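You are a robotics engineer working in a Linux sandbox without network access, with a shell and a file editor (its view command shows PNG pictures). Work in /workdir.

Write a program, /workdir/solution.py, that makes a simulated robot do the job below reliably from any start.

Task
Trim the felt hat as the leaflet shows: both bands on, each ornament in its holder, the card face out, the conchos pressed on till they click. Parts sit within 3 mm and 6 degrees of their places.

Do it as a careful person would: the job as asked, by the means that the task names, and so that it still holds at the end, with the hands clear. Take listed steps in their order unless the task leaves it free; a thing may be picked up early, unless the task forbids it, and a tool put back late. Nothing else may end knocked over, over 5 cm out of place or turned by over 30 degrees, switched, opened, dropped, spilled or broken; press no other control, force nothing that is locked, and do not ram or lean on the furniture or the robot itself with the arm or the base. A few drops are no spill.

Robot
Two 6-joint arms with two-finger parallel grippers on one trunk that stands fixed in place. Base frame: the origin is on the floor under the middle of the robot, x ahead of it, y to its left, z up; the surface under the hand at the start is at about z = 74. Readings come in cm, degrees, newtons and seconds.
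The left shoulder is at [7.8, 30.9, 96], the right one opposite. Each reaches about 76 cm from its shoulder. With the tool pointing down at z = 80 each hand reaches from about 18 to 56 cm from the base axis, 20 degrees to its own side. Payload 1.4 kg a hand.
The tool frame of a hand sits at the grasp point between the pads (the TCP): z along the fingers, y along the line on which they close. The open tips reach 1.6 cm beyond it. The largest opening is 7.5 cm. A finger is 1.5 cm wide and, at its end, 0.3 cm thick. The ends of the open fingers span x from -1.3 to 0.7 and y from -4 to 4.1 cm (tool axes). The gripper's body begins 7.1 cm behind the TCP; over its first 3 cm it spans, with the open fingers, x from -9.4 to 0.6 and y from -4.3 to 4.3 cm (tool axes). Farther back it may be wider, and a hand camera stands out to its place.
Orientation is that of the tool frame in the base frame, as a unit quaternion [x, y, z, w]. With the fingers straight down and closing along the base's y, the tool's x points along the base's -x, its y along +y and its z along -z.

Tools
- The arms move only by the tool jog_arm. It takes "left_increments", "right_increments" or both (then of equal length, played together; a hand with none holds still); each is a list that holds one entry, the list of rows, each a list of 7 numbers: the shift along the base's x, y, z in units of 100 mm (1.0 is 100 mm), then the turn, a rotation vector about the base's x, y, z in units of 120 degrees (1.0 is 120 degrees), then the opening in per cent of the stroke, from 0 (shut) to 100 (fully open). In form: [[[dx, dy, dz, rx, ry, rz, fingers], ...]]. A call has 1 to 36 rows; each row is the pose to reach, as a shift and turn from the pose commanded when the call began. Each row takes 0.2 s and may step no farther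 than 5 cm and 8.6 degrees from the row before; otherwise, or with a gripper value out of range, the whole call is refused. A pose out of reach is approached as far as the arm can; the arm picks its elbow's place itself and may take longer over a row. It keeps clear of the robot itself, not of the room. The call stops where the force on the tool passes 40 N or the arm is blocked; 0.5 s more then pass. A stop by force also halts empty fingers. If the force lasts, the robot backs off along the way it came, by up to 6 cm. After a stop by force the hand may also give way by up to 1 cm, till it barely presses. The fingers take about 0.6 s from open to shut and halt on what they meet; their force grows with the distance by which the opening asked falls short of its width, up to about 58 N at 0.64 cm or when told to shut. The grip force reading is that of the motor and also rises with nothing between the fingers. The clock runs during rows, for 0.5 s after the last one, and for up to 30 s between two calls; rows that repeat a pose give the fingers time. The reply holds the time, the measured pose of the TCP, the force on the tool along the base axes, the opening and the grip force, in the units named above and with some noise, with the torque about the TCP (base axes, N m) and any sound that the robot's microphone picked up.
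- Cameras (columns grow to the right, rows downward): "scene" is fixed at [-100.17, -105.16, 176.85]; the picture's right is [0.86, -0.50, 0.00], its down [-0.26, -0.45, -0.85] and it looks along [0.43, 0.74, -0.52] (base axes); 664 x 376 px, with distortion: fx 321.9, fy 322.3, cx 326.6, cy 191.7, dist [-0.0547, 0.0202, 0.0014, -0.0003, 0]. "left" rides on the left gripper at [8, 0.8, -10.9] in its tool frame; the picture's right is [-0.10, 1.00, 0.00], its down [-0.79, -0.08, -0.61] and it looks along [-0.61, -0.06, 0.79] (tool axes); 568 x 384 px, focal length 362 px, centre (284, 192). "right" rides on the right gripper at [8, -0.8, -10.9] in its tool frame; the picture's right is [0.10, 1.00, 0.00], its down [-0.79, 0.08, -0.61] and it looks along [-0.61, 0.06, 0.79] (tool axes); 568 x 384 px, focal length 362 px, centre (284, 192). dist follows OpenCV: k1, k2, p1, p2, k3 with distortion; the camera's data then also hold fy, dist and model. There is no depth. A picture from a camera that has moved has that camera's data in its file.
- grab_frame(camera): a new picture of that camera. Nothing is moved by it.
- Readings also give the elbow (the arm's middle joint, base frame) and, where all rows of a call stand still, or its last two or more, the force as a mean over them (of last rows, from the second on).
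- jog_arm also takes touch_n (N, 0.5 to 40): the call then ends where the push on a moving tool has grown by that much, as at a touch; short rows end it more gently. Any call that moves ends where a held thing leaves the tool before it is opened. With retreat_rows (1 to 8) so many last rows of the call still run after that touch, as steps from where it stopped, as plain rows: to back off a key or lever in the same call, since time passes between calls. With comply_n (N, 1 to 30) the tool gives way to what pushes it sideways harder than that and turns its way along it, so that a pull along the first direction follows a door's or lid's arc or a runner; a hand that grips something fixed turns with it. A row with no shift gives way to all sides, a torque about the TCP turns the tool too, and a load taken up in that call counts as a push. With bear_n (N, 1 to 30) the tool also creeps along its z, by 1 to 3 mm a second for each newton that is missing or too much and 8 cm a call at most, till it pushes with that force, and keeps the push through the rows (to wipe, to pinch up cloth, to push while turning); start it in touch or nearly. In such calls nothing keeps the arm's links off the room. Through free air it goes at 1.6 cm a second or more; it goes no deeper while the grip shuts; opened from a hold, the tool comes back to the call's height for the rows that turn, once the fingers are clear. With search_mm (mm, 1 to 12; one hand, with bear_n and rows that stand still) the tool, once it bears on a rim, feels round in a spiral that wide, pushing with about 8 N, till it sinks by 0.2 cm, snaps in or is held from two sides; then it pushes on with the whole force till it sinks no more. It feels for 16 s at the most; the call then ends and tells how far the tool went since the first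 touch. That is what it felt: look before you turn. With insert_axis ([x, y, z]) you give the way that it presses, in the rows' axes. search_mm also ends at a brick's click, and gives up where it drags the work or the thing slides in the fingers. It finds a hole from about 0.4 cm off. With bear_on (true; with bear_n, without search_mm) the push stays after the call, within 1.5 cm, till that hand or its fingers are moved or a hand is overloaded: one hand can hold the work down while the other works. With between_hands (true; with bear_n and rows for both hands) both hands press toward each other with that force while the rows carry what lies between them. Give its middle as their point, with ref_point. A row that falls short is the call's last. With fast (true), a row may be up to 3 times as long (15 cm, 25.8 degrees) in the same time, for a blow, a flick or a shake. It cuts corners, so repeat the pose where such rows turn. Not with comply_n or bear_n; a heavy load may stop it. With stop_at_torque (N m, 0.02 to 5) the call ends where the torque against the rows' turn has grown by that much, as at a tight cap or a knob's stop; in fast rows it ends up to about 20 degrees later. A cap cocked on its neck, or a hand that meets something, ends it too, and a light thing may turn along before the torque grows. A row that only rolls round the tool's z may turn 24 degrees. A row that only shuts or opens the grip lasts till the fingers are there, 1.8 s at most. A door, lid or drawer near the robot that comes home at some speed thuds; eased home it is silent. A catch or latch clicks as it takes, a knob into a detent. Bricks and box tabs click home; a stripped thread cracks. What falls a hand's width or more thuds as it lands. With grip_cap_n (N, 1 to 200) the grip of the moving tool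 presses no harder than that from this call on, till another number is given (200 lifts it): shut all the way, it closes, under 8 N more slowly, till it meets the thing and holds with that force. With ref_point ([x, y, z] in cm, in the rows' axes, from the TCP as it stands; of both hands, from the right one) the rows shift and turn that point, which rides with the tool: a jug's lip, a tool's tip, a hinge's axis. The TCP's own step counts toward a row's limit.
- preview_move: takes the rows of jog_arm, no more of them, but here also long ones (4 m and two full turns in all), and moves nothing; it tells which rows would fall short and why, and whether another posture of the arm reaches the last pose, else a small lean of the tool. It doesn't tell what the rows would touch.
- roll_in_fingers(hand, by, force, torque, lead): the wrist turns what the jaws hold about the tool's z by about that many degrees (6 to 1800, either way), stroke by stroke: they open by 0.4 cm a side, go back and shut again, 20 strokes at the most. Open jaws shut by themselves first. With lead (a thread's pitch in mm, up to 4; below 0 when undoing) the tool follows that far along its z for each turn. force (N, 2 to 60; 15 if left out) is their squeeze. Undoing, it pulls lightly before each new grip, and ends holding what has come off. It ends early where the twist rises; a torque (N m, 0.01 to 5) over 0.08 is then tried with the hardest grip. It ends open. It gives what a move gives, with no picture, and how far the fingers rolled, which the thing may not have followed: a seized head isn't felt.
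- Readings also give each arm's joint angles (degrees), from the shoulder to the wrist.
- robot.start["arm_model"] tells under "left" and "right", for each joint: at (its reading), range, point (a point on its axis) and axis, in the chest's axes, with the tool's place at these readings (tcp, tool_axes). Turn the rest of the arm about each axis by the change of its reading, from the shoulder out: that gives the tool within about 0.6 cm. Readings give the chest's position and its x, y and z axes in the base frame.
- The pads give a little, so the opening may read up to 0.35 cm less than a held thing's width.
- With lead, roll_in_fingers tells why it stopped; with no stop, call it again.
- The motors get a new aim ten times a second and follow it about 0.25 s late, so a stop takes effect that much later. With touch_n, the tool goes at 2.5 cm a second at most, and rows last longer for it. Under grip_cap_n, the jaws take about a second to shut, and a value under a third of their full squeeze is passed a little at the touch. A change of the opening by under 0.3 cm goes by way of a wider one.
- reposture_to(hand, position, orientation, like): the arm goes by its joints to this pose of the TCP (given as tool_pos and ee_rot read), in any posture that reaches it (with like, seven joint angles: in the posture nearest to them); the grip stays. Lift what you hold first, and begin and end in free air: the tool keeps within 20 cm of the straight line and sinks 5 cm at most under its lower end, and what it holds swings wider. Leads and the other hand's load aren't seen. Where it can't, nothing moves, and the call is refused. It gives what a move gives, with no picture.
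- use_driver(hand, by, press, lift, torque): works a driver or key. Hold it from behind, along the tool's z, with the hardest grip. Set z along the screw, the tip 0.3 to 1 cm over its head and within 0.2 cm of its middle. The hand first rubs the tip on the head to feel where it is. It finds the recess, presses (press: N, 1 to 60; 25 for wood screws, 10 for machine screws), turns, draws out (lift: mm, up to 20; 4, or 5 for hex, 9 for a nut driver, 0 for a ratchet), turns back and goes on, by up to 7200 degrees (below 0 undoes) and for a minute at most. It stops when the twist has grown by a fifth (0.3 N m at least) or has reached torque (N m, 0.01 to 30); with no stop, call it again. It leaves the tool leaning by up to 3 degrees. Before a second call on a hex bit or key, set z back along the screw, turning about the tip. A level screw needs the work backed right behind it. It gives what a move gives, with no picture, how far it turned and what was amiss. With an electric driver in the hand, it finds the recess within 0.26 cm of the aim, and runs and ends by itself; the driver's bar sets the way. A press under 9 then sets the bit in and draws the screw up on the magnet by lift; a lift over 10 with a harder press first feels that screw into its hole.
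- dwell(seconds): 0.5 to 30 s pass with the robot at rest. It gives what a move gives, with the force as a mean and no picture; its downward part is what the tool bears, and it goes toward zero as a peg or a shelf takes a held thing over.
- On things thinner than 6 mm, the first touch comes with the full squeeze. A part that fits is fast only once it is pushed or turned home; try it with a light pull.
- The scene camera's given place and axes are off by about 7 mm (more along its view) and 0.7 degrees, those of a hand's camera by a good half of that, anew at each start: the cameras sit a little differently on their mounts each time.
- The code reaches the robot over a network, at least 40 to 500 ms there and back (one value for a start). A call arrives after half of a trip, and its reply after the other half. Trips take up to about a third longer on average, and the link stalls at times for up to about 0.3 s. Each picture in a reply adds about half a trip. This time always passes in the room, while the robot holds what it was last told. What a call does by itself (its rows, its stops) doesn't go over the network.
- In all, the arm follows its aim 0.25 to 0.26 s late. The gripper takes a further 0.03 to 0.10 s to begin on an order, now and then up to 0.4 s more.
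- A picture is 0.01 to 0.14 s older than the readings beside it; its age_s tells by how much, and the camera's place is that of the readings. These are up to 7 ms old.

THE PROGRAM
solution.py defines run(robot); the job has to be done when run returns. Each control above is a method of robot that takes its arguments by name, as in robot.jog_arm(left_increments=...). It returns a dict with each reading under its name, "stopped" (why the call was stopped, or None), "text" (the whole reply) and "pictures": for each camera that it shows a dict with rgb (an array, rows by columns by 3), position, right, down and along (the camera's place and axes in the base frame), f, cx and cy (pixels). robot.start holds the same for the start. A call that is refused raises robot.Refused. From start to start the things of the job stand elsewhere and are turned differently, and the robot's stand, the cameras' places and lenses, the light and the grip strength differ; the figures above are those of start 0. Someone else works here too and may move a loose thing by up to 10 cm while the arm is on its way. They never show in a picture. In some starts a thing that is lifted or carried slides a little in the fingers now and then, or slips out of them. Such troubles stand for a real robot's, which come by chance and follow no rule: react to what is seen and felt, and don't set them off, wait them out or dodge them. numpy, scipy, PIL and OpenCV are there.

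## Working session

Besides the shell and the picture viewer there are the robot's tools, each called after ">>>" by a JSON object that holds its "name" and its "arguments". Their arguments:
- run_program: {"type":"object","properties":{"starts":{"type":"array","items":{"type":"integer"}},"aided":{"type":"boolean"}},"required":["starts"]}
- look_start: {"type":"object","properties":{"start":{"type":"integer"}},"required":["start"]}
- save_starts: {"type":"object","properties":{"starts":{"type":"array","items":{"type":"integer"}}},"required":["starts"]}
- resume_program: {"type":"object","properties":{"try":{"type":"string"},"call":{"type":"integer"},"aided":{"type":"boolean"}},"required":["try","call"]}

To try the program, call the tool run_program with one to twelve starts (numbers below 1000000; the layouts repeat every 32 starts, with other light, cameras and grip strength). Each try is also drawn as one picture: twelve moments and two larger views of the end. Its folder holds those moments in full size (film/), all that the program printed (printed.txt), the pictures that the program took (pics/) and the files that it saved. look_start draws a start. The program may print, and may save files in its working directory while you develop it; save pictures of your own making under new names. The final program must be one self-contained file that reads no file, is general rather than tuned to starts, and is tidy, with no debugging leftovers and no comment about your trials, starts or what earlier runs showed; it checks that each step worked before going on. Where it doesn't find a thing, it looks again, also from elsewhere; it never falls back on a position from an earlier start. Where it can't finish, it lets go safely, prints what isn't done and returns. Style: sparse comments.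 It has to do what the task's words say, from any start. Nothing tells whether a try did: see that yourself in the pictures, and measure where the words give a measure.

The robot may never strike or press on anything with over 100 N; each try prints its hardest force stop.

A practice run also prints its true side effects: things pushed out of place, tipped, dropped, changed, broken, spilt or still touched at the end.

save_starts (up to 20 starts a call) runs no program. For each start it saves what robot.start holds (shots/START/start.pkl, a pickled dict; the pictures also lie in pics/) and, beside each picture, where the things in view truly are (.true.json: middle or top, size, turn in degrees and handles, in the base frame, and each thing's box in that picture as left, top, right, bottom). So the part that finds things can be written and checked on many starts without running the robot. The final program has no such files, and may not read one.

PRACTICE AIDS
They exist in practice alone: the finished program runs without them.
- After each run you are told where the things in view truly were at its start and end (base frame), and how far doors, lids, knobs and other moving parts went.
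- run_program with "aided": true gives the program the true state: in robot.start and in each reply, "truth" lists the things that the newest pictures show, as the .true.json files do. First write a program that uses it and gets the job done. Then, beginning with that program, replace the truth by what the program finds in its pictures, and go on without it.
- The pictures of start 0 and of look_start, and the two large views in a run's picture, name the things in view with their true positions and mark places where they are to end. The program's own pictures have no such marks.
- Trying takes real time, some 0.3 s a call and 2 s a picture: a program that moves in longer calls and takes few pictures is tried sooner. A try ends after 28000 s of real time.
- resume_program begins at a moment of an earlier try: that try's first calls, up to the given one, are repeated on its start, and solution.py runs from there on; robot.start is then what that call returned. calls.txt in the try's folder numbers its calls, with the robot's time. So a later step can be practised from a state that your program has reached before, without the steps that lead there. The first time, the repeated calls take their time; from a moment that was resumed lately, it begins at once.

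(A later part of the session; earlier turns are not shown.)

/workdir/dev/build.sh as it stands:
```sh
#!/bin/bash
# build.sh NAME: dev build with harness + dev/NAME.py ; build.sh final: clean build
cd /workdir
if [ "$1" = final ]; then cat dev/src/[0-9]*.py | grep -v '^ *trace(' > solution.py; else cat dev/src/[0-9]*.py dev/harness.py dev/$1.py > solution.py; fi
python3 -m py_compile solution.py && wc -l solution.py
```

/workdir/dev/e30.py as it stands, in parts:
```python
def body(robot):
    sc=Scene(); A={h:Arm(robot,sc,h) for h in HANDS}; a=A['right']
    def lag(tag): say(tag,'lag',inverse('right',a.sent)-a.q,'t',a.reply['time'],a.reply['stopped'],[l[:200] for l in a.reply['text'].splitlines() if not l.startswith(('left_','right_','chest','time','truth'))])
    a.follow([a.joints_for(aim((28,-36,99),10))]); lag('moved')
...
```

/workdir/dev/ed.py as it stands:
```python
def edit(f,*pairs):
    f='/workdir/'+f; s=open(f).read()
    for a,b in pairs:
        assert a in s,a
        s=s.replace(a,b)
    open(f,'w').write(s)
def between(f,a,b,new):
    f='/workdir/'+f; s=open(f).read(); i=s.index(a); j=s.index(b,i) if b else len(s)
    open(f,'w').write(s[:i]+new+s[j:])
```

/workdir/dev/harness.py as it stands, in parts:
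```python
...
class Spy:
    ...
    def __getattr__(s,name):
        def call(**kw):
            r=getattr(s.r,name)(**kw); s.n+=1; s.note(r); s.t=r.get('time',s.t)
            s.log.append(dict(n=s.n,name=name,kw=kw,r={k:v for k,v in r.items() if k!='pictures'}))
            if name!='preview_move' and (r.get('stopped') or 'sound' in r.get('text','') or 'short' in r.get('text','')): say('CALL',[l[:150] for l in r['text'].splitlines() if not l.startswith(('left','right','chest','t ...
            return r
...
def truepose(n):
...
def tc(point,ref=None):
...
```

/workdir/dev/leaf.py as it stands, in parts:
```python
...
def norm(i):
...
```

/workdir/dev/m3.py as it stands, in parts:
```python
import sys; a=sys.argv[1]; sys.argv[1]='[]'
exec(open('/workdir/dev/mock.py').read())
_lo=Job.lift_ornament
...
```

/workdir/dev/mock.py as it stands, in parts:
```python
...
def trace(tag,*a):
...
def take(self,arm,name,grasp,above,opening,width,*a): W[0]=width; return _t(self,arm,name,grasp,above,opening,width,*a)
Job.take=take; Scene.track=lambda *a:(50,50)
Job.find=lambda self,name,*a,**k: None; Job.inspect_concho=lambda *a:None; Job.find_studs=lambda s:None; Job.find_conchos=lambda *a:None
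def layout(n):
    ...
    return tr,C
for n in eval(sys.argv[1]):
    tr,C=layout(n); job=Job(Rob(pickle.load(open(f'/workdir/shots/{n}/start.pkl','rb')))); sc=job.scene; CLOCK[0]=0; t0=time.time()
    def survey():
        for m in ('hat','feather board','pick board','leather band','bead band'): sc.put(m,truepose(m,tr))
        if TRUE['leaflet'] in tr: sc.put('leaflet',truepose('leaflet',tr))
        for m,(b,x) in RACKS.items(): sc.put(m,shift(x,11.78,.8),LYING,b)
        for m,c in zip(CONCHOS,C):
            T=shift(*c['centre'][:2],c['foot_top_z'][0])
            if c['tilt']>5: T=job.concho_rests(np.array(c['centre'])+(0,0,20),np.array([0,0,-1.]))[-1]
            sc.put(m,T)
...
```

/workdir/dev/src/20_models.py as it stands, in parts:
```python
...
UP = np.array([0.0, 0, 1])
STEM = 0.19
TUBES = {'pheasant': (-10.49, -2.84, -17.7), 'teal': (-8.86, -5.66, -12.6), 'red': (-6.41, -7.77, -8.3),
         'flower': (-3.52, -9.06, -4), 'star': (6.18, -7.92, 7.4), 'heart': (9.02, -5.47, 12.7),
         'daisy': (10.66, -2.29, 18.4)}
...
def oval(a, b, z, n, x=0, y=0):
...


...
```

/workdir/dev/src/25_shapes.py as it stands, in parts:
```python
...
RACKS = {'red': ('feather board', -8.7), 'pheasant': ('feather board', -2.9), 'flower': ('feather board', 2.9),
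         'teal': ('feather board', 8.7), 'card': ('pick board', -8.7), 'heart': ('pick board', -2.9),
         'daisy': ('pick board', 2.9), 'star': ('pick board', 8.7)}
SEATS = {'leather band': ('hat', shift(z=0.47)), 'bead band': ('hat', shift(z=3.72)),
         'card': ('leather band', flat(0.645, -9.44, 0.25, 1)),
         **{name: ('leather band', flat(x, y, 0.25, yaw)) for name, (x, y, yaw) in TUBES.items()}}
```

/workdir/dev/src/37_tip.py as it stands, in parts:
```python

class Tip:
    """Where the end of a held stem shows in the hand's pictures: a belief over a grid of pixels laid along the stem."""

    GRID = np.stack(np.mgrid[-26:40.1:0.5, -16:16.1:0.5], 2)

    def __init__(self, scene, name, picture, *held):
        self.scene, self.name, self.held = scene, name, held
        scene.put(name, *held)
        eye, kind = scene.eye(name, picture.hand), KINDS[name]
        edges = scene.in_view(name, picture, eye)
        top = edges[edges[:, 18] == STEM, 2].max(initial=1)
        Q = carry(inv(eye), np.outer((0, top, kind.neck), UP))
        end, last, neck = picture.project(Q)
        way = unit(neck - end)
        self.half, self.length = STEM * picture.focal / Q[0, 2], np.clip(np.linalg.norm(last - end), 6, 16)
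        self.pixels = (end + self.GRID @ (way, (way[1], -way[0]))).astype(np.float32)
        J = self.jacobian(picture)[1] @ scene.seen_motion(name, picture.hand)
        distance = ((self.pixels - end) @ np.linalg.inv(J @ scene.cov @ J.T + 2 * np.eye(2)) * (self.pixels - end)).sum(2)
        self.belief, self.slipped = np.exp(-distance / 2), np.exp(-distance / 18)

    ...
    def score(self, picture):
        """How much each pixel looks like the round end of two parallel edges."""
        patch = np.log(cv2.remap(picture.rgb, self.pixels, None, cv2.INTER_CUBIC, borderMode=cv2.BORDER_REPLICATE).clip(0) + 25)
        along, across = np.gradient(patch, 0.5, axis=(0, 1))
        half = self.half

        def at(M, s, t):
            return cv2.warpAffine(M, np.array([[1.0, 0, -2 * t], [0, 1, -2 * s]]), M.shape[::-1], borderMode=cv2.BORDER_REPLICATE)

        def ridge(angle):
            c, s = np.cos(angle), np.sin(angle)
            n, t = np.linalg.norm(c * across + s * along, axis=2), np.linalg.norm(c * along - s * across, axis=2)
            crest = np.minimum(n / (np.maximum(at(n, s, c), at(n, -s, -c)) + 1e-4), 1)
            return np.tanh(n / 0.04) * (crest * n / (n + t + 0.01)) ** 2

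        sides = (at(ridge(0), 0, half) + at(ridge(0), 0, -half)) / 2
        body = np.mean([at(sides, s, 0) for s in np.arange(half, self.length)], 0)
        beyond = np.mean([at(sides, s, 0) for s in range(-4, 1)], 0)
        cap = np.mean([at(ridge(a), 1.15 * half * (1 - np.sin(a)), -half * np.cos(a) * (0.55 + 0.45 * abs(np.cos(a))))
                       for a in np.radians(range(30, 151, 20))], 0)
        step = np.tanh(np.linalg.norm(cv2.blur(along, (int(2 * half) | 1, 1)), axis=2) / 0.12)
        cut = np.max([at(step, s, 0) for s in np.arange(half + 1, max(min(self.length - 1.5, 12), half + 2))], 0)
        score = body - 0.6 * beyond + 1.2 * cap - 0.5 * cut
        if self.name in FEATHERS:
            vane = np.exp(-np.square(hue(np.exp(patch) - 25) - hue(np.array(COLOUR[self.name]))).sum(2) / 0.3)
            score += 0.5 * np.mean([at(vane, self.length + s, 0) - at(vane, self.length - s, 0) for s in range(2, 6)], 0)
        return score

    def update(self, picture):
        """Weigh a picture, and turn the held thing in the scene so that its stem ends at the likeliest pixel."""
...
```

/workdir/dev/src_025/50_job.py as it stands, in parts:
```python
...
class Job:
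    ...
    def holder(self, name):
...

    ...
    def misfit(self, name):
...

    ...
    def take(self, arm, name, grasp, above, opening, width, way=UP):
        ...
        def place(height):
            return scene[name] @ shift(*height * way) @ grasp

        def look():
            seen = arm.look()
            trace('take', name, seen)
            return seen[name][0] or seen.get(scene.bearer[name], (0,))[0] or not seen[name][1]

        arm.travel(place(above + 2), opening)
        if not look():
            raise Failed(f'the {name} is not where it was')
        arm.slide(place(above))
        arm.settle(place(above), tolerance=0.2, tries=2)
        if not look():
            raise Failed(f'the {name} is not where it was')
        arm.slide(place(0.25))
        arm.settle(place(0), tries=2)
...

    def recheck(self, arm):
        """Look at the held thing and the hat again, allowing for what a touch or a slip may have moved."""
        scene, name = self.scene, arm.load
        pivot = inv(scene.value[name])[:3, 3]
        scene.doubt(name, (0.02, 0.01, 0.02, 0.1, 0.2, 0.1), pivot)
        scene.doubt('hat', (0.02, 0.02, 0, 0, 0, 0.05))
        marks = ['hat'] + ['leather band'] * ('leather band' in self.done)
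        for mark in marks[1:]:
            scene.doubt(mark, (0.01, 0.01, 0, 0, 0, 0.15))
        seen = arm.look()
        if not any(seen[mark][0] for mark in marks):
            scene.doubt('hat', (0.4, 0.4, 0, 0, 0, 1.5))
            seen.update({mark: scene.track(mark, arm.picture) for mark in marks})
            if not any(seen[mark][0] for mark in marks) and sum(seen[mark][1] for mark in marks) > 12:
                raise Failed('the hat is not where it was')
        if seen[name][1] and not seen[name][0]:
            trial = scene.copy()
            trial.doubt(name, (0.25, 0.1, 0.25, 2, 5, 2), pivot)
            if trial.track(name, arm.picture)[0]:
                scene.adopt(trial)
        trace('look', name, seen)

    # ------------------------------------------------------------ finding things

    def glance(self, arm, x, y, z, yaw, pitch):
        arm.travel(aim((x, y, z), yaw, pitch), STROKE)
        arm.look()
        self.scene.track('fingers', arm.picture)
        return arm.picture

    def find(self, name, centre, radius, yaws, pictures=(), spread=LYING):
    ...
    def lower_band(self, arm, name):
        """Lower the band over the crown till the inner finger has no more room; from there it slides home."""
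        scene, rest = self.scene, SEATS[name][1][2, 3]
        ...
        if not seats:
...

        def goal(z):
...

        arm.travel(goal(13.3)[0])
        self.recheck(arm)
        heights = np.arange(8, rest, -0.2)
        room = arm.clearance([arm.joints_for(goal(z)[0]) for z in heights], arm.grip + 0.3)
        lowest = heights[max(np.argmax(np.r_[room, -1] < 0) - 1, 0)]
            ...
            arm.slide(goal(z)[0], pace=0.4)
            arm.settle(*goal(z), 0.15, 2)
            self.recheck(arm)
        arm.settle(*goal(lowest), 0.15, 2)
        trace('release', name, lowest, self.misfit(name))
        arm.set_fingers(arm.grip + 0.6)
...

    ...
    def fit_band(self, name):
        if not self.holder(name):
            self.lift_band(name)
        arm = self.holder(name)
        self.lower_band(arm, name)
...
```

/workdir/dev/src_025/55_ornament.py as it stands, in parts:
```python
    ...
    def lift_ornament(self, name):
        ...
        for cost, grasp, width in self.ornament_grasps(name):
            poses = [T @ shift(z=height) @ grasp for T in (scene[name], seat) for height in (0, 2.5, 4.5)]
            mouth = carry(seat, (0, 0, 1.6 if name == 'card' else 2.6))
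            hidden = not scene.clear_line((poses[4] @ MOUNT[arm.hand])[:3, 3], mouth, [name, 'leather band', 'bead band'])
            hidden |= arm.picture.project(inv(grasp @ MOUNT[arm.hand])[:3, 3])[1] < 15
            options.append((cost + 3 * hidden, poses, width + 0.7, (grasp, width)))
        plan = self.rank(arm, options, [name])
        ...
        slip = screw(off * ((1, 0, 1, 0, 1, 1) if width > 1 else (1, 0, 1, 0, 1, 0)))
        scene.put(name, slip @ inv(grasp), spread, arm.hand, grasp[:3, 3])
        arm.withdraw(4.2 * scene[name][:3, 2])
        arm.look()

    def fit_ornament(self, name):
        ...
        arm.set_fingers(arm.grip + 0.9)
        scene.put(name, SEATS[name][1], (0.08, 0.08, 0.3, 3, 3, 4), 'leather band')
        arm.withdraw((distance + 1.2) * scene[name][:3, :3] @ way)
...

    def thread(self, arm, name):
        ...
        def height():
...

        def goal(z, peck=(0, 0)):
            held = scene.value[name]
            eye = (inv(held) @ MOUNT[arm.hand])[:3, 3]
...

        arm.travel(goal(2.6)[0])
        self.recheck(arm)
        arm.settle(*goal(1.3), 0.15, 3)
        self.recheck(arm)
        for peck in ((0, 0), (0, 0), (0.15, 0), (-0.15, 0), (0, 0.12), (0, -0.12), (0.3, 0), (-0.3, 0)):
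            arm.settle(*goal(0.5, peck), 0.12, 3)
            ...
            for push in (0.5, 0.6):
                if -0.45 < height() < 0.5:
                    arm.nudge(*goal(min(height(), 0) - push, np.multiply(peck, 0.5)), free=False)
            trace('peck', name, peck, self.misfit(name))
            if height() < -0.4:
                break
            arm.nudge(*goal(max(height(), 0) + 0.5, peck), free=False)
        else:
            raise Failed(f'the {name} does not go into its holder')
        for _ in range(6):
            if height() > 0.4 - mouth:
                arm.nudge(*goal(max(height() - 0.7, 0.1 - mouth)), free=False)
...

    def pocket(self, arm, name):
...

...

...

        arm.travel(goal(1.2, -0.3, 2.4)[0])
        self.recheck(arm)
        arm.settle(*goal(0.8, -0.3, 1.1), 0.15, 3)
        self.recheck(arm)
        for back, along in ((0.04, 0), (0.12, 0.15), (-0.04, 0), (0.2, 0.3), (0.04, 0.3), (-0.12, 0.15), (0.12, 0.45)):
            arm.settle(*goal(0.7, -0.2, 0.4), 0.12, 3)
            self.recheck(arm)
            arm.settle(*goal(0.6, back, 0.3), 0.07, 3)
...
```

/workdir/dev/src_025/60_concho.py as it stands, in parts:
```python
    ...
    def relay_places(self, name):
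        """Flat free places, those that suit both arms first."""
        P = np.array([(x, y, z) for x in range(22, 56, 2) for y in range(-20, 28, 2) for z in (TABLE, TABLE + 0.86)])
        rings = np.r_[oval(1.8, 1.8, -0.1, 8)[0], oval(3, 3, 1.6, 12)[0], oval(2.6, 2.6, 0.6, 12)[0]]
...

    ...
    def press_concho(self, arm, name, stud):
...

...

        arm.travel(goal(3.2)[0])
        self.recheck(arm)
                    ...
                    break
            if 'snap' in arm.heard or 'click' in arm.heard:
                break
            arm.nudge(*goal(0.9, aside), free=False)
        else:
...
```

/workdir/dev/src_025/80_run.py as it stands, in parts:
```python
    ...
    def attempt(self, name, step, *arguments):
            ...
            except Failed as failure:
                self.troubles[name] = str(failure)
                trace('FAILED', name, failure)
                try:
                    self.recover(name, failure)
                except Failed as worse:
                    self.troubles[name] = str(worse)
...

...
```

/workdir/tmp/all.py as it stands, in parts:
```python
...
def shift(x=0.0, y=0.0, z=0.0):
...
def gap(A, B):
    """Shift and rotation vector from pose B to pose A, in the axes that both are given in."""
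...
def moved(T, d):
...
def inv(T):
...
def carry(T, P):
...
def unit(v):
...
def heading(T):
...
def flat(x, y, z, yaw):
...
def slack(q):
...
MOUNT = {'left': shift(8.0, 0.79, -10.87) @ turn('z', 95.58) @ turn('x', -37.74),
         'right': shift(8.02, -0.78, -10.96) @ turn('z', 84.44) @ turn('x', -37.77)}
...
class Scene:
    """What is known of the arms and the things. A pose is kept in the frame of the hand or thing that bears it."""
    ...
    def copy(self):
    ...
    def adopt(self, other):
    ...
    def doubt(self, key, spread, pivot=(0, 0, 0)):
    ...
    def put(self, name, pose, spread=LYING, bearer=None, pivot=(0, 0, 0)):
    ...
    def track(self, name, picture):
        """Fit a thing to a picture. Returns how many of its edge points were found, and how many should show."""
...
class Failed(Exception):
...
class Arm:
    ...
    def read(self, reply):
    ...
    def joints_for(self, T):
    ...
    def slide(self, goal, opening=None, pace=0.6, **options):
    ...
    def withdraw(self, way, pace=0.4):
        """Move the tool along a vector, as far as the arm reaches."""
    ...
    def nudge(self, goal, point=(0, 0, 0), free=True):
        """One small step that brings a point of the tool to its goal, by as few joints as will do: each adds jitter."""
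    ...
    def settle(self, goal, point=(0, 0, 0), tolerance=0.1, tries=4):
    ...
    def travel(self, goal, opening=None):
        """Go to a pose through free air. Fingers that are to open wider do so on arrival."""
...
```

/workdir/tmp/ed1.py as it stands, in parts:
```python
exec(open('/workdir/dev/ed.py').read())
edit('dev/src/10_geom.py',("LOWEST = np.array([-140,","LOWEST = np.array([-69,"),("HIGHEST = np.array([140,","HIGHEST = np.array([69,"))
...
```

View /workdir/tmp/a.png

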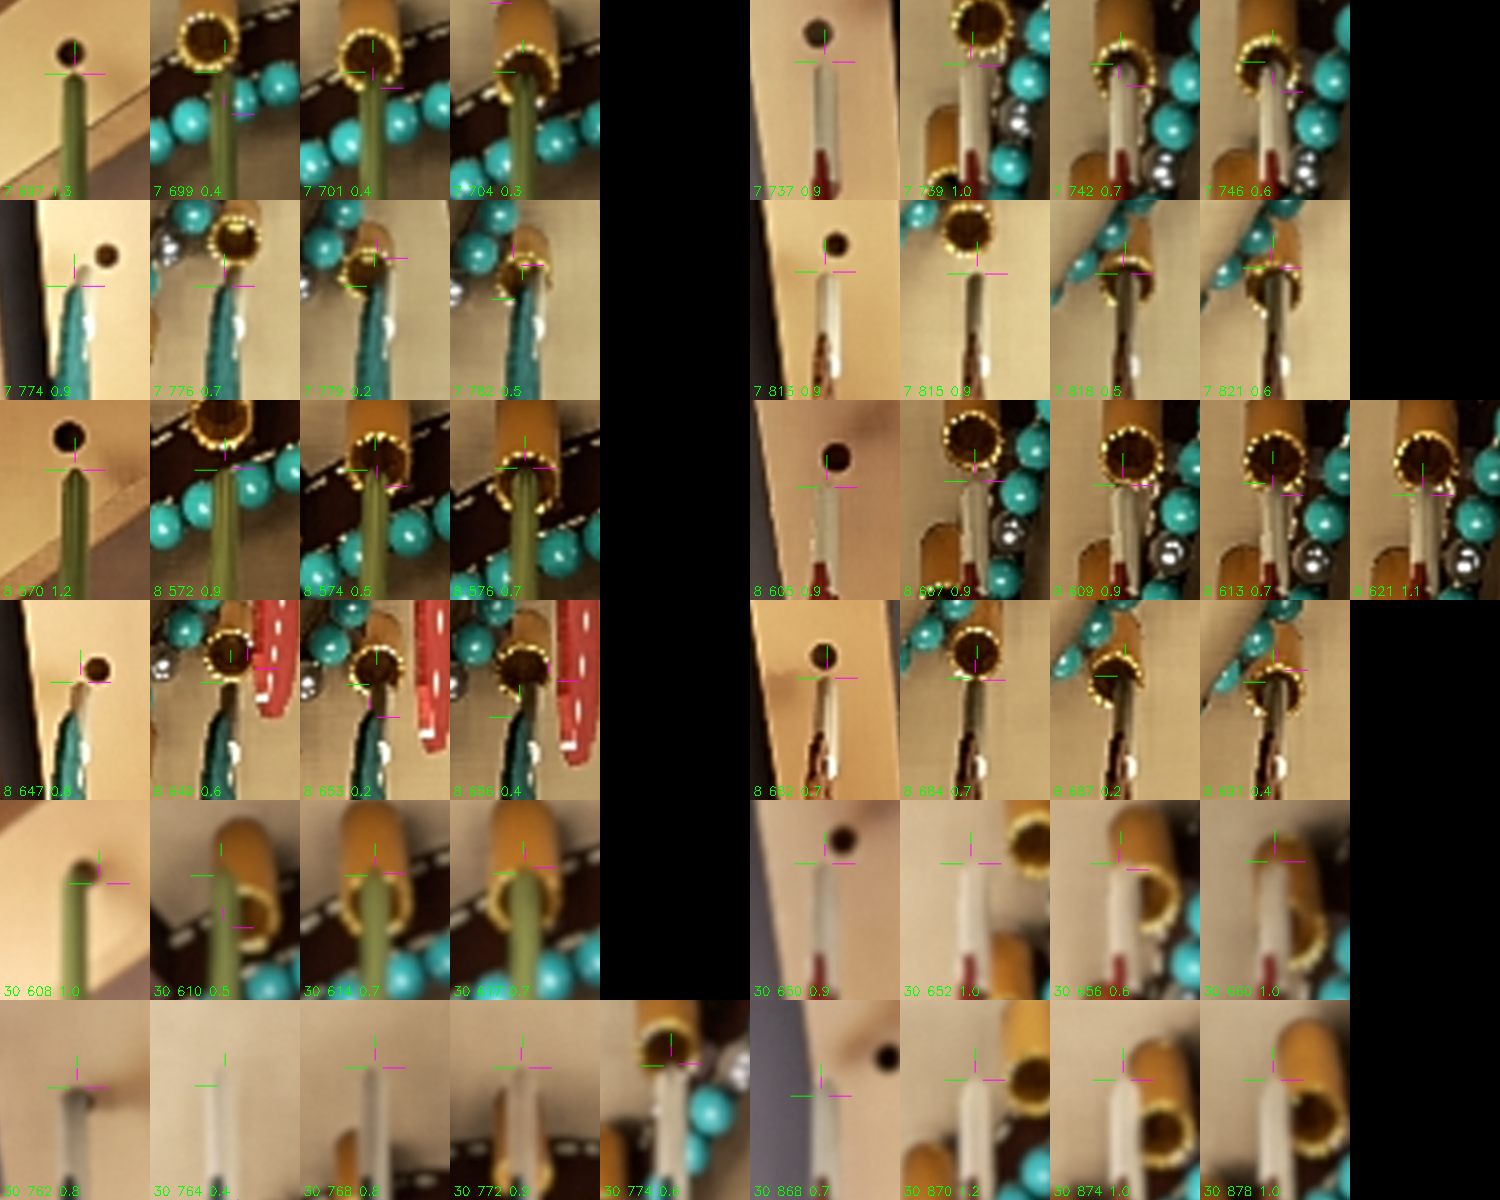

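```bash
cd /workdir; export OMP_NUM_THREADS=1; cat > tmp/ed2.py <<'EOF'
exec(open('/workdir/dev/ed.py').read())
edit('dev/src/37_tip.py',("""        self.half, self.length = STEM * picture.focal / Q[0, 2], np.clip(np.linalg.norm(last - end), 6, 16)
""","""        self.half, self.length = STEM * picture.focal / Q[0, 2], max(np.linalg.norm(last - end), 6)
"""),("np.arange(half, self.length)]","np.arange(half, min(self.length, 16))]"))
between('dev/src/50_job.py','    def recheck(','    # ------------------------------------------------------------ finding things','''    def recheck(self, arm):
        """Look at the hat again, allowing for what a touch may have moved."""
        scene = self.scene
        scene.doubt('hat', (0.02, 0.02, 0, 0, 0, 0.05))
        marks = ['hat'] + ['leather band'] * ('leather band' in self.done)
        for mark in marks[1:]:
            scene.doubt(mark, (0.01, 0.01, 0, 0, 0, 0.15))
        seen = arm.look()
        if not any(seen[mark][0] for mark in marks):
            scene.doubt('hat', (0.4, 0.4, 0, 0, 0, 1.5))
            seen.update({mark: scene.track(mark, arm.picture) for mark in marks})
            if not any(seen[mark][0] for mark in marks) and sum(seen[mark][1] for mark in marks) > 12:
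                raise Failed('the hat is not where it was')
        trace('look', arm.load, seen)

    def refit(self, arm):
        """Fit the held thing to the last picture: as it was, or slid in the fingers if that fits clearly better."""
        scene, name, trials = self.scene, arm.load, []
        pivot = inv(scene.value[name])[:3, 3]
        for spread, worth in (((0.02, 0.01, 0.02, 0.1, 0.2, 0.1), 1.25), ((0.25, 0.1, 0.25, 2, 5, 2), 1)):
            trial = scene.copy()
            trial.doubt(name, spread, pivot)
            trials.append((worth * trial.track(name, arm.picture)[0], trial))
        found, trial = max(trials, key=lambda trial: trial[0])
        trace('refit', name, [count for count, _ in trials], gap(trial.value[name], scene.value[name]))
        if found:
            scene.adopt(trial)

''')
edit('dev/src/50_job.py',("""        arm.look()
        trace('lift', name, arm.seen, gap(inv(scene.value[name]), grasp))
""","""        arm.look()
        self.refit(arm)
"""),("""        self.recheck(arm)
        heights""","""        self.recheck(arm)
        self.refit(arm)
        heights"""),("""            arm.settle(*goal(z), 0.15, 2)
            self.recheck(arm)
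""","""            arm.settle(*goal(z), 0.15, 2)
            self.recheck(arm)
            self.refit(arm)
"""))
edit('dev/src/55_ornament.py',
("""            options.append((cost + 3 * hidden, poses""","""            slant = np.degrees(np.arccos(unit((grasp @ MOUNT[arm.hand])[:3, 3])[2]))
            options.append((cost + 3 * hidden + max(0, 19 - slant) / 4, poses"""),
("""        scene.put(name, slip @ inv(grasp), spread, arm.hand, grasp[:3, 3])
        arm.withdraw(4.2 * scene[name][:3, 2])
        arm.look()
""","""        held = slip @ inv(grasp), spread, arm.hand, grasp[:3, 3]
        scene.put(name, *held)
        arm.withdraw(4.2 * scene[name][:3, 2])
        arm.withdraw(scene[board][:3, :3] @ (-0.25 * RACKS[name][1], -4.5, 0), 0.6)
        arm.look()
        if name == 'card':
            scene.track(name, arm.picture)
        else:
            self.tip = Tip(scene, name, arm.picture, *held)
            self.tip.update(arm.picture)
            trace('tip', name, self.tip.pixel, self.tip.score(arm.picture).ravel()[self.tip.belief.argmax()])
"""),
("""        if not self.holder(name):
            self.lift_ornament(name)
""","""        if scene.bearer[name] == RACKS[name][0]:
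            self.lift_ornament(name)
        if not self.holder(name):
            raise Failed(f'the {name} is lost')
"""),
("""(0.08, 0.08, 0.3, 3, 3, 4), 'leather band')""","""(0.15, 0.15, 0.3, 3, 3, 4), 'leather band', 2.5 * UP)"""),
("""        def goal(z, peck=(0, 0)):
""","""        def astray():
            return np.linalg.norm(self.misfit(name)[:2]) > 0.42

        def goal(z, peck=(0, 0)):
"""),
("""        arm.travel(goal(2.6)[0])
        self.recheck(arm)
        arm.settle(*goal(1.3), 0.15, 3)
        self.recheck(arm)
""","""        outward = self.scene['leather band'][:3, :3] @ unit(SEATS[name][1][:3, 3] * (1, 1, 0))
        for move, z, distance in ((arm.travel, 2.6, 1.6), (arm.slide, 1.4, 1.2)):
            move(shift(*distance * outward) @ goal(z)[0])
            self.recheck(arm)
            self.tip.update(arm.picture)
            trace('tip', name, self.tip.pixel, self.tip.score(arm.picture).ravel()[self.tip.belief.argmax()])
        arm.slide(goal(1.0)[0])
"""),
("""                if -0.45 < height() < 0.5:
""","""                if -0.45 < height() < 0.5 and not astray():
"""),
("""            if height() < -0.4:
                break
            arm.nudge(*goal(max(height(), 0) + 0.5, peck), free=False)
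""","""            if height() < -0.4:
                self.recheck(arm)
                trace('in', name, self.misfit(name))
                if not astray():
                    break
            arm.withdraw(max(0.6 - height(), 0.5) * UP)
"""),
("""        arm.travel(goal(1.2, -0.3, 2.4)[0])
        self.recheck(arm)
        arm.settle(*goal(0.8, -0.3, 1.1), 0.15, 3)
        self.recheck(arm)
        for back, along in ((0.04, 0), (0.12, 0.15), (-0.04, 0), (0.2, 0.3), (0.04, 0.3), (-0.12, 0.15), (0.12, 0.45)):
            arm.settle(*goal(0.7, -0.2, 0.4), 0.12, 3)
""","""        arm.travel(goal(1.2, -0.5, 2.4)[0])
        self.recheck(arm)
        if name in self.troubles:
            self.refit(arm)
        arm.settle(*goal(0.8, -0.5, 1.1), 0.15, 3)
        self.recheck(arm)
        for back, along in ((0.1, 0), (0.2, 0.15), (0, 0), (0.32, 0.3), (0.1, 0.3), (-0.12, 0.15), (0.2, 0.45)):
            arm.settle(*goal(0.7, -0.35, 0.4), 0.12, 3)
"""))
edit('dev/src/60_concho.py',("""        arm.look()
        trace('lift', name, arm.seen, gap(inv(self.scene.value[name]), grasp))
""","""        arm.look()
        self.refit(arm)
"""),
("""        arm.look()
        arm.slide(place""","""        arm.look()
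        self.refit(arm)
        arm.slide(place"""),
("for x in range(22, 56, 2)","for x in range(26, 56, 2)"))
between('dev/src/60_concho.py','        arm.travel(goal(3.2)[0])','            if \'snap\' in','''        def astray(aside):
            x, y, z = (inv(scene['hat'] @ stud) @ scene[name])[:3, 3]
            return z > 0.3 and np.hypot(x - aside[0], y - aside[1]) > 0.16

        arm.travel(goal(3.2)[0])
        self.recheck(arm)
        self.refit(arm)
        arm.settle(*goal(1.8), 0.15, 3)
        self.recheck(arm)
        self.refit(arm)
        arm.heard = ''
        for aside in [(0, 0)] * 4 + [(0.15, 0), (-0.15, 0), (0, 0.15), (0, -0.15)]:
            arm.settle(*goal(1, aside), 0.1, 3)
            self.recheck(arm)
            self.refit(arm)
            arm.settle(*goal(0.8, aside), 0.06, 4)
            for z in np.arange(0.15, -3, -0.5):
                arm.nudge(*goal(z, aside), free=False)
                trace('press', z, carry(inv(scene['hat'] @ stud), scene[name][:3, 3]), arm.reply[arm.hand + '_wrist_force'], arm.heard, tc(scene[name][:3, 3], 'hat'))
                if arm.heard or astray(aside) or arm.reply[arm.hand + '_wrist_force'][2] > 20:
                    break
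''')
edit('dev/src/60_concho.py',("arm.nudge(*goal(0.9, aside), free=False)","arm.nudge(*goal(1, aside), free=False)"))
edit('dev/src/80_run.py',("""                self.troubles[name] = str(failure)
                trace('FAILED', name, failure)
""","""                self.troubles[name] = str(failure)
                trace('FAILED', name, failure)
                if 'is lost' in str(failure):
                    break
"""))
edit('dev/harness.py',("if not l.startswith(('left','right','chest','time','truth'))","if not l.startswith(('left_','right_','chest','time','truth'))"))
edit('dev/mock.py',("Job.take=take;","class Tip:\n    def __init__(s,*a): s.pixel=s.belief=np.zeros(2)\n    def update(s,p): pass\n    def score(s,p): return np.zeros(2)\nJob.take=take;"))
EOF
python3 tmp/ed2.py; (timeout 560 python3 dev/mock.py "[0,2,3,4,6,7,8,9,10,11,12,13,14,15]" > tmp/m1.txt 2>&1 &  timeout 560 python3 dev/mock.py "range(16,32)" > tmp/m2.txt 2>&1; wait); cat tmp/m1.txt tmp/m2.txt | cut -c1-150 | awk '/conchos$/{printf "\n%s:",$1; next} {gsub(/^ +/,""); printf " %s;",$0}'
```

```text
0: plan card 4.6 -0.0 5.0; plan star 3.3 180.0 20.0; plan daisy 2.0 180.0 0.0; plan teal 3.6 180.0 25.0; clock 949 cpu 30;
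2: plan card 3.1 -0.0 30.0; FAILED concho 2 there is no free way; clock 893 cpu 33;
3: plan card 4.5 -0.0 5.0; clock 808 cpu 21;
4: plan card 3.3 -0.0 25.0; clock 904 cpu 25;
6: plan card 4.3 -0.0 0.0; clock 869 cpu 30;
7: plan card 3.6 -0.0 15.0; clock 888 cpu 31;
8: plan card 2.9 -0.0 30.0; clock 844 cpu 25;
9: plan card 3.7 -0.0 15.0; FAILED concho 3 a concho is out of reach; FAILED concho 3 a concho is out of reach; FAILED concho 3 a concho is out of reach; FAILED concho 3 a concho is out of reach; FAILED concho 3 a concho is out of reach; FAILED concho 3 a concho is out of reach; FAILED concho 3 a concho is out of reach; FAILED concho 3 a concho is out of reach; Not done: concho 3. a concho is out of reach; clock 802 cpu 30;
10: plan card 3.8 -0.0 10.0; clock 847 cpu 24;
11: plan card 3.7 -0.0 15.0; relay concho 1 2.1 left [26. 12. 74.]; plan star 2.6 -0.0 10.0; clock 919 cpu 37;
12: plan card 2.9 -0.0 30.0; plan star 2.6 180.0 15.0; Not done: concho 2. a concho is not to be found; Not done: concho 3. a concho is not to be found; clock 720 cpu 20;
13: plan card 2.9 -0.0 30.0; clock 803 cpu 20;
14: plan card 4.0 -0.0 5.0; Not done: concho 3. a concho is not to be found; clock 766 cpu 20;
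15: plan card 3.5 -0.0 30.0; Not done: concho 3. a concho is not to be found; clock 807 cpu 23;
16: FAILED leather band there is no free way; plan card 3.5 -0.0 20.0; relay concho 1 2.5 left [28.  20.  74.9]; relay concho 2 2.7 left [26.  18.  74.9]; clock 896 cpu 27;
17: plan card 2.9 -0.0 30.0; Not done: concho 3. a concho is not to be found; clock 825 cpu 18;
18: plan card 4.5 -0.0 10.0; plan star 2.5 180.0 15.0; plan red 2.3 180.0 15.0; plan teal 3.5 180.0 20.0; clock 794 cpu 14;
19: plan card 3.1 -0.0 30.0; clock 846 cpu 21;
20: plan card 4.1 -0.0 5.0; plan star 6.1 180.0 40.0; plan heart 3.5 180.0 15.0; plan daisy 9.3 180.0 25.0; plan flower 4.4 180.0 30.0; plan red 4.5 180.0 35.0; plan teal 8.6 -90.0 22.0; plan pheasant 4.3 -0.0 15.0; clock 790 cpu 13;
21: plan card 2.9 -0.0 30.0; plan star 3.1 180.0 15.0; plan daisy 2.0 180.0 0.0; plan teal 2.0 -0.0 5.0; Not done: concho 2. a concho is not to be found; Not done: concho 3. a concho is not to be found; clock 751 cpu 14;
22: plan card 3.6 -0.0 15.0; plan star 4.8 180.0 30.0; plan heart 2.0 180.0 10.0; plan daisy 6.4 180.0 20.0; plan teal 3.4 -0.0 10.0; plan pheasant 2.3 -90.0 15.0; Not done: concho 1. a concho is not to be found; Not done: concho 2. a concho is not to be found; Not done: concho 3. a concho is not to be found; clock 625 cpu 10;
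23: plan card 3.8 -0.0 10.0; Not done: concho 3. a concho is not to be found; clock 821 cpu 24;
24: plan card 3.8 -0.0 10.0; plan star 4.2 180.0 30.0; plan daisy 6.1 180.0 20.0; plan flower 4.0 -90.0 30.0; plan red 4.5 180.0 30.0; plan teal 3.7 -0.0 10.0; FAILED teal a place is out of reach; plan teal 3.7 -0.0 10.0; FAILED teal a place is out of reach; plan teal 3.7 -0.0 10.0; FAILED teal a place is out of reach; plan teal 3.7 -0.0 10.0; FAILED teal a place is out of reach; plan pheasant 4.5 -90.0 30.0; Not done: concho 1. a concho is not to be found; Not done: concho 2. a concho is not to be found; Not done: concho 3. a concho is not to be found; Not done: teal. a place is out of reach; clock 593 cpu 11;
25: plan card 3.8 -0.0 15.0; plan star 5.1 180.0 30.0; plan heart 2.4 180.0 5.0; plan daisy 7.0 180.0 20.0; plan teal 3.0 -0.0 10.0; Not done: concho 2. a concho is not to be found; Not done: concho 3. a concho is not to be found; clock 665 cpu 12;
26: plan card 3.5 -0.0 20.0; plan star 3.6 180.0 25.0; plan daisy 4.4 180.0 10.0; plan teal 3.2 -0.0 10.0; plan pheasant 2.3 -90.0 15.0; Not done: concho 3. a concho is not to be found; clock 809 cpu 18;
27: plan card 4.2 -0.0 0.0; plan star 2.6 180.0 20.0; plan daisy 2.3 180.0 0.0; plan red 3.6 180.0 25.0; plan teal 3.6 180.0 25.0; plan pheasant 2.6 -90.0 15.0; Not done: concho 3. a concho is not to be found; clock 815 cpu 20;
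28: plan card 4.3 -0.0 0.0; Not done: concho 3. a concho is not to be found; clock 811 cpu 23;
29: plan card 2.9 -0.0 30.0; Not done: concho 3. a concho is not to be found; clock 808 cpu 15;
30: plan card 2.9 -0.0 30.0; Not done: concho 3. a concho is not to be found; clock 812 cpu 21;
31: plan card 4.0 -0.0 5.0; clock 905 cpu 45;
```

```bash
cd /workdir; export OMP_NUM_THREADS=1; python3 - <<'EOF'
exec(open('/workdir/dev/ed.py').read())
edit('dev/src/55_ornament.py',("max(0, 19 - slant) / 4,","max(0, 19 - slant) / 4 * (name in TUBES),"))
EOF
cat > tmp/t3.py <<'EOF'
exec(open('/workdir/dev/mock.py').read().split("for n in eval")[0])
for n in [k for k in range(32) if k!=5]+[37]:
    tr,C=layout(n); sc=Scene()
    for m in ('hat','feather board','pick board','leather band','bead band'): sc.put(m,truepose(m,tr))
    h=sc['hat']; P=oval(16.1,14.7,0.4,60)[0]
    d=[sc.distance(carry(flat(h[0,3]-k,h[1,3],74,-90),P)+(0,0,.3),['hat']).min() for k in range(0,13)]
    free=np.argmax(np.r_[np.array(d)<0.5,True])
    print(n,'hat',np.round(h[:2,3]),round(heading(h)),'fb',np.round(sc['feather board'][:2,3]),round(heading(sc['feather board'])),'pb',np.round(sc['pick board'][:2,3]),round(heading(sc['pick board'])),'free',free,[tuple(int(round(v)) for v in c['centre'][:2]) for c in C])
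EOF
python3 tmp/t3.py 0
```

```text
0 hat [ 39. -17.] 90 fb [38. 13.] -90 pb [ 38. -49.] -88 free 7 [(26, 27), (65, 11), (60, 10)]
1 hat [48. -8.] -88 fb [43. 24.] -95 pb [ 40. -42.] -85 free 13 [(59, 21), (75, 17), (71, 23)]
2 hat [42. -9.] -90 fb [38. 22.] -92 pb [ 36. -41.] -94 free 11 [(41, 43), (46, 26), (51, 44)]
3 hat [ 36. -14.] -90 fb [31. 18.] -95 pb [ 32. -47.] -81 free 5 [(53, 19), (50, 9), (28, 17)]
4 hat [39. -5.] -87 fb [32. 28.] -90 pb [ 33. -36.] -91 free 7 [(39, 49), (57, 27), (62, 27)]
6 hat [ 38. -14.] -90 fb [32. 17.] -91 pb [ 31. -45.] -92 free 6 [(61, 24), (40, 7), (64, 14)]
7 hat [38. -7.] -90 fb [32. 23.] -90 pb [ 33. -40.] -94 free 7 [(36, 44), (26, 40), (48, 34)]
8 hat [42. -4.] -90 fb [37. 29.] -90 pb [ 36. -35.] -86 free 11 [(55, 28), (43, 47), (23, -1)]
9 hat [ 39. -10.] -88 fb [32. 21.] -91 pb [ 32. -41.] -90 free 8 [(45, 42), (54, 27), (18, -8)]
10 hat [38. -9.] -90 fb [30. 22.] -92 pb [ 33. -41.] -81 free 6 [(30, 43), (51, 22), (20, -2)]
11 hat [35. -5.] 5 fb [32. 28.] -90 pb [ 30. -35.] -91 free 4 [(29, 33), (43, 44), (49, 40)]
12 hat [48. -9.] -87 fb [41. 25.] -98 pb [ 42. -40.] -91 free 13 [(52, 37)]
13 hat [48. -4.] -90 fb [40. 31.] -90 pb [ 42. -35.] -88 free 13 [(59, 34), (29, -14), (37, 25)]
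14 hat [ 36. -10.] -91 fb [32. 24.] -86 pb [ 33. -41.] -86 free 4 [(41, 12), (48, 27)]
15 hat [ 43. -14.] -90 fb [38. 18.] -90 pb [ 38. -45.] -92 free 11 [(32, 35), (53, 11)]
16 hat [37. -4.] -90 fb [31. 28.] -89 pb [ 32. -36.] -93 free 6 [(52, 34), (46, 40), (34, 45)]
17 hat [42. -4.] -90 fb [37. 28.] -87 pb [ 37. -36.] -87 free 11 [(40, 42), (58, 28)]
18 hat [ 41. -20.] -89 fb [36. 12.] -90 pb [ 36. -50.] -88 free 10 [(56, 7), (46, 29), (54, 0)]
19 hat [42. -9.] -90 fb [37. 22.] -92 pb [ 36. -40.] -88 free 11 [(34, 27), (33, 41), (62, 29)]
20 hat [ 43. -21.] -4 fb [42. 13.] -90 pb [ 42. -51.] -90 free 12 [(36, 27), (62, -1), (50, -2)]
21 hat [45. -8.] 178 fb [41. 22.] -90 pb [ 43. -39.] -93 free 13 [(52, 39)]
22 hat [ 48. -14.] -90 fb [42. 18.] -86 pb [ 43. -45.] -88 free 13 []
23 hat [ 42. -13.] -88 fb [38. 18.] -90 pb [ 36. -46.] -82 free 11 [(45, 36), (50, 35)]
24 hat [ 47. -18.] -93 fb [41. 15.] -93 pb [ 41. -50.] -87 free 13 []
25 hat [ 48. -13.] -90 fb [42. 21.] -91 pb [ 43. -46.] -94 free 13 [(29, -7)]
26 hat [ 48. -14.] -90 fb [41. 17.] -90 pb [ 42. -46.] -85 free 13 [(46, 35), (51, 35)]
27 hat [ 42. -19.] -90 fb [37. 15.] -82 pb [ 37. -51.] -83 free 11 [(63, 15), (53, 6)]
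28 hat [ 38. -14.] -90 fb [31. 17.] -90 pb [ 33. -46.] -85 free 6 [(41, 37), (65, 12)]
29 hat [39.  1.] -91 fb [32. 33.] -94 pb [ 30. -30.] -88 free 8 [(55, 33), (54, 28)]
30 hat [ 44. -10.] -87 fb [38. 23.] -90 pb [ 35. -42.] -88 free 13 [(45, 40), (38, 43)]
31 hat [36. -9.] -89 fb [31. 26.] -97 pb [ 33. -40.] -89 free 4 [(41, 38), (40, 12), (38, 17)]
37 hat [38. -8.] -87 fb [32. 26.] -96 pb [ 31. -41.] -96 free 6 [(57, 31), (28, 26), (57, 19)]
```

```bash
cd /workdir; export OMP_NUM_THREADS=1; timeout 200 python3 dev/mock.py "[24,7]" v 2>&1 | cut -c1-330 | head -24; dev/build.sh full; cp -r dev/src dev/src_028
```

```text
24 0 conchos
    plan leather band right [9.6 1.  2.9] -82.5 7.8 [0.0]
    plan bead band right [9.4 2.8 0.9] -69.4 5.0 [np.float64(0.757970175608046)]
    plan card 3.8 -0.0 10.0
      [('fit_concho', 1788)] {'hand': 'right', 'q': array([ 23.06,  22.27, 110.12,  43.95,   8.6 ,  64.53]), 'e': array([ 30.41,  -2.12, 133.69,  28.04, -12.94, -31.08]), 'p': array([ 37.68, -18.08,  83.84]), 'g': array([ 31.09, -17.03,  86.7 ]), 'room': array([1.09, 4.62])}
      [('fit_concho', 1788)] {'hand': 'right', 'q': array([ 23.06,  22.27, 110.12,  43.95,   8.6 ,  64.53]), 'e': array([ 30.41,  -2.12, 133.69,  28.04, -12.94, -31.08]), 'p': array([ 37.68, -18.08,  83.84]), 'g': array([ 31.09, -17.03,  86.7 ]), 'room': array([1.09, 4.62])}
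      [('fit_concho', 1788)] {'hand': 'right', 'q': array([ 23.06,  22.27, 110.12,  43.95,   8.6 ,  64.53]), 'e': array([ 30.41,  -2.12, 133.69,  28.04, -12.94, -31.08]), 'p': array([ 37.68, -18.08,  83.84]), 'g': array([ 31.09, -17.03,  86.7 ]), 'room': array([1.09, 4.62])}
      [('fit_concho', 1788)] {'hand': 'right', 'q': array([ 23.06,  22.27, 110.12,  43.95,   8.6 ,  64.53]), 'e': array([ 30.41,  -2.12, 133.69,  28.04, -12.94, -31.08]), 'p': array([ 37.68, -18.08,  83.84]), 'g': array([ 31.09, -17.03,  86.7 ]), 'room': array([1.09, 4.62])}
      [('fit_concho', 1788)] {'hand': 'right', 'q': array([ 23.06,  22.27, 110.12,  43.95,   8.6 ,  64.53]), 'e': array([ 30.41,  -2.12, 133.69,  28.04, -12.94, -31.08]), 'p': array([ 37.68, -18.08,  83.84]), 'g': array([ 31.09, -17.03,  86.7 ]), 'room': array([1.09, 4.62])}
      [('fit_concho', 1788)] {'hand': 'right', 'q': array([ 23.06,  22.27, 110.12,  43.95,   8.6 ,  64.53]), 'e': array([ 30.41,  -2.12, 133.69,  28.04, -12.94, -31.08]), 'p': array([ 37.68, -18.08,  83.84]), 'g': array([ 31.09, -17.03,  86.7 ]), 'room': array([1.09, 4.62])}
      [('fit_concho', 1788)] {'hand': 'right', 'q': array([ 23.06,  22.27, 110.12,  43.95,   8.6 ,  64.53]), 'e': array([ 30.41,  -2.12, 133.69,  28.04, -12.94, -31.08]), 'p': array([ 37.68, -18.08,  83.84]), 'g': array([ 31.09, -17.03,  86.7 ]), 'room': array([1.09, 4.62])}
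      [('fit_concho', 1788)] {'hand': 'right', 'q': array([ 23.06,  22.27, 110.12,  43.95,   8.6 ,  64.53]), 'e': array([ 30.41,  -2.12, 133.69,  28.04, -12.94, -31.08]), 'p': array([ 37.68, -18.08,  83.84]), 'g': array([ 31.09, -17.03,  86.7 ]), 'room': array([1.09, 4.62])}
      [('fit_concho', 1788)] {'hand': 'right', 'q': array([ 23.06,  22.27, 110.12,  43.95,   8.6 ,  64.53]), 'e': array([ 30.41,  -2.12, 133.69,  28.04, -12.94, -31.08]), 'p': array([ 37.68, -18.08,  83.84]), 'g': array([ 31.09, -17.03,  86.7 ]), 'room': array([1.09, 4.62])}
      [('fit_concho', 1788)] {'hand': 'right', 'q': array([ 23.06,  22.27, 110.12,  43.95,   8.6 ,  64.53]), 'e': array([ 30.41,  -2.12, 133.69,  28.04, -12.94, -31.08]), 'p': array([ 37.68, -18.08,  83.84]), 'g': array([ 31.09, -17.03,  86.7 ]), 'room': array([1.09, 4.62])}
      [('fit_concho', 1788)] {'hand': 'right', 'q': array([ 23.06,  22.27, 110.12,  43.95,   8.6 ,  64.53]), 'e': array([ 30.41,  -2.12, 133.69,  28.04, -12.94, -31.08]), 'p': array([ 37.68, -18.08,  83.84]), 'g': array([ 31.09, -17.03,  86.7 ]), 'room': array([1.09, 4.62])}
      [('fit_concho', 1788)] {'hand': 'right', 'q': array([ 23.06,  22.27, 110.12,  43.95,   8.6 ,  64.53]), 'e': array([ 30.41,  -2.12, 133.69,  28.04, -12.94, -31.08]), 'p': array([ 37.68, -18.08,  83.84]), 'g': array([ 31.09, -17.03,  86.7 ]), 'room': array([1.09, 4.62])}
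    plan star 4.2 180.0 30.0
    plan heart 1.2 180.0 5.0
    plan daisy 6.1 180.0 20.0
    plan flower 4.0 -90.0 30.0
    plan red 4.5 180.0 30.0
    plan teal 3.7 -0.0 10.0
      [('fit_ornament', 1473), ('lift_ornament', 1455), ('take', 31), ('take', 1178), ('travel', 1065), ('route', 16), ('route', 1032)] {'hand': 'left', 'q': array([-36.  ,  26.69,  89.18,  36.47,  16.78,  28.85]), 'e': array([-20.45,  59.47,  29.37,  88.13,  -9.54, 107.7 ]), 'p': array([45.02,  5.07, 91.3 ]), 'g': array([52.01,
    FAILED teal a place is out of reach
1944 solution.py
```

```bash
cd /workdir; sed -i 's/for height in (0, 2.5, 4.5)\]/for height in (0, 2.5, 5.3)]/' dev/src/55_ornament.py; export OMP_NUM_THREADS=1; timeout 300 python3 dev/mock.py "[24,20,22,25]" 2>&1 | cut -c1-150 | awk '/conchos$/{printf "\n%s:",$1; next} {gsub(/^ +/,""); printf " %s;",$0}'; dev/build.sh full; cp dev/src/* dev/src_028/
```

```text
24: plan card 3.8 -0.0 10.0; plan star 4.3 180.0 30.0; plan daisy 6.2 180.0 20.0; plan flower 4.1 -90.0 30.0; plan red 4.9 180.0 30.0; plan teal 4.0 -0.0 15.0; plan pheasant 8.3 -90.0 22.0; Not done: concho 1. a concho is not to be found; Not done: concho 2. a concho is not to be found; Not done: concho 3. a concho is not to be found; clock 619 cpu 7;
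20: plan card 4.1 -0.0 5.0; plan star 6.2 180.0 40.0; plan heart 3.8 180.0 20.0; FAILED daisy the right hand cannot bring the daisy to its holder; FAILED daisy the right hand cannot bring the daisy to its holder; FAILED daisy the right hand cannot bring the daisy to its holder; FAILED daisy the right hand cannot bring the daisy to its holder; plan flower 4.9 180.0 30.0; plan red 5.0 180.0 35.0; FAILED teal the left hand cannot bring the teal to its holder; FAILED teal the left hand cannot bring the teal to its holder; FAILED teal the left hand cannot bring the teal to its holder; FAILED teal the left hand cannot bring the teal to its holder; plan pheasant 4.5 -90.0 30.0; Not done: daisy. the right hand cannot bring the daisy to its holder; Not done: teal. the left hand cannot bring the teal to its holder; clock 715 cpu 15;
22: plan card 3.8 -0.0 10.0; plan star 5.6 180.0 30.0; plan heart 2.5 180.0 10.0; plan daisy 7.1 180.0 20.0; plan red 2.8 180.0 15.0; plan teal 3.7 -0.0 15.0; plan pheasant 3.3 -90.0 15.0; Not done: concho 1. a concho is not to be found; Not done: concho 2. a concho is not to be found; Not done: concho 3. a concho is not to be found; clock 625 cpu 7;
25: plan card 3.9 -0.0 10.0; plan star 6.0 180.0 30.0; plan heart 3.1 180.0 5.0; plan daisy 7.6 180.0 25.0; plan red 2.4 180.0 15.0; plan teal 3.3 -0.0 10.0; Not done: concho 2. a concho is not to be found; Not done: concho 3. a concho is not to be found; clock 664 cpu 9;1944 solution.py
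```

```bash
cd /workdir; python3 - <<'EOF'
exec(open('/workdir/dev/ed.py').read())
edit('dev/src/55_ornament.py',("for T in (scene[name], seat) for height in (0, 2.5, 5.3)]","for T, top in ((scene[name], 4), (seat, 5.2)) for height in (0, 2.5, top)]"))
edit('dev/src/50_job.py',("arm.travel(place(above + 2), opening)","arm.travel(place(above + 2 * (slack(arm.joints_for(place(above + 2))) > 3)), opening)"))
EOF
export OMP_NUM_THREADS=1; timeout 300 python3 dev/mock.py "[24,20,22,25]" 2>&1 | cut -c1-150 | awk '/conchos$/{printf "\n%s:",$1; next} {gsub(/^ +/,""); printf " %s;",$0}'; dev/build.sh full; cp dev/src/* dev/src_028/
```

```text
24: plan card 3.8 -0.0 10.0; plan star 4.1 180.0 30.0; plan daisy 5.8 180.0 15.0; plan flower 4.1 -90.0 30.0; plan red 4.4 180.0 30.0; plan teal 3.7 -0.0 10.0; plan pheasant 8.2 -90.0 22.0; Not done: concho 1. a concho is not to be found; Not done: concho 2. a concho is not to be found; Not done: concho 3. a concho is not to be found; clock 620 cpu 10;
20: plan card 4.0 -0.0 10.0; plan star 6.0 180.0 40.0; plan heart 3.1 180.0 15.0; plan daisy 8.8 180.0 25.0; plan flower 4.3 180.0 30.0; plan red 4.3 180.0 30.0; plan teal 8.0 -90.0 22.0; plan pheasant 4.4 -0.0 15.0; clock 791 cpu 17;
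22: plan card 3.6 -0.0 15.0; plan star 4.7 180.0 30.0; plan daisy 6.3 180.0 20.0; plan red 2.6 180.0 15.0; plan teal 3.3 -0.0 10.0; plan pheasant 3.1 -90.0 15.0; Not done: concho 1. a concho is not to be found; Not done: concho 2. a concho is not to be found; Not done: concho 3. a concho is not to be found; clock 625 cpu 7;
25: plan card 3.6 -0.0 15.0; plan star 5.0 180.0 30.0; plan heart 2.0 180.0 5.0; plan daisy 6.6 180.0 20.0; plan teal 2.7 -0.0 5.0; Not done: concho 2. a concho is not to be found; Not done: concho 3. a concho is not to be found; clock 665 cpu 9;1944 solution.py
```

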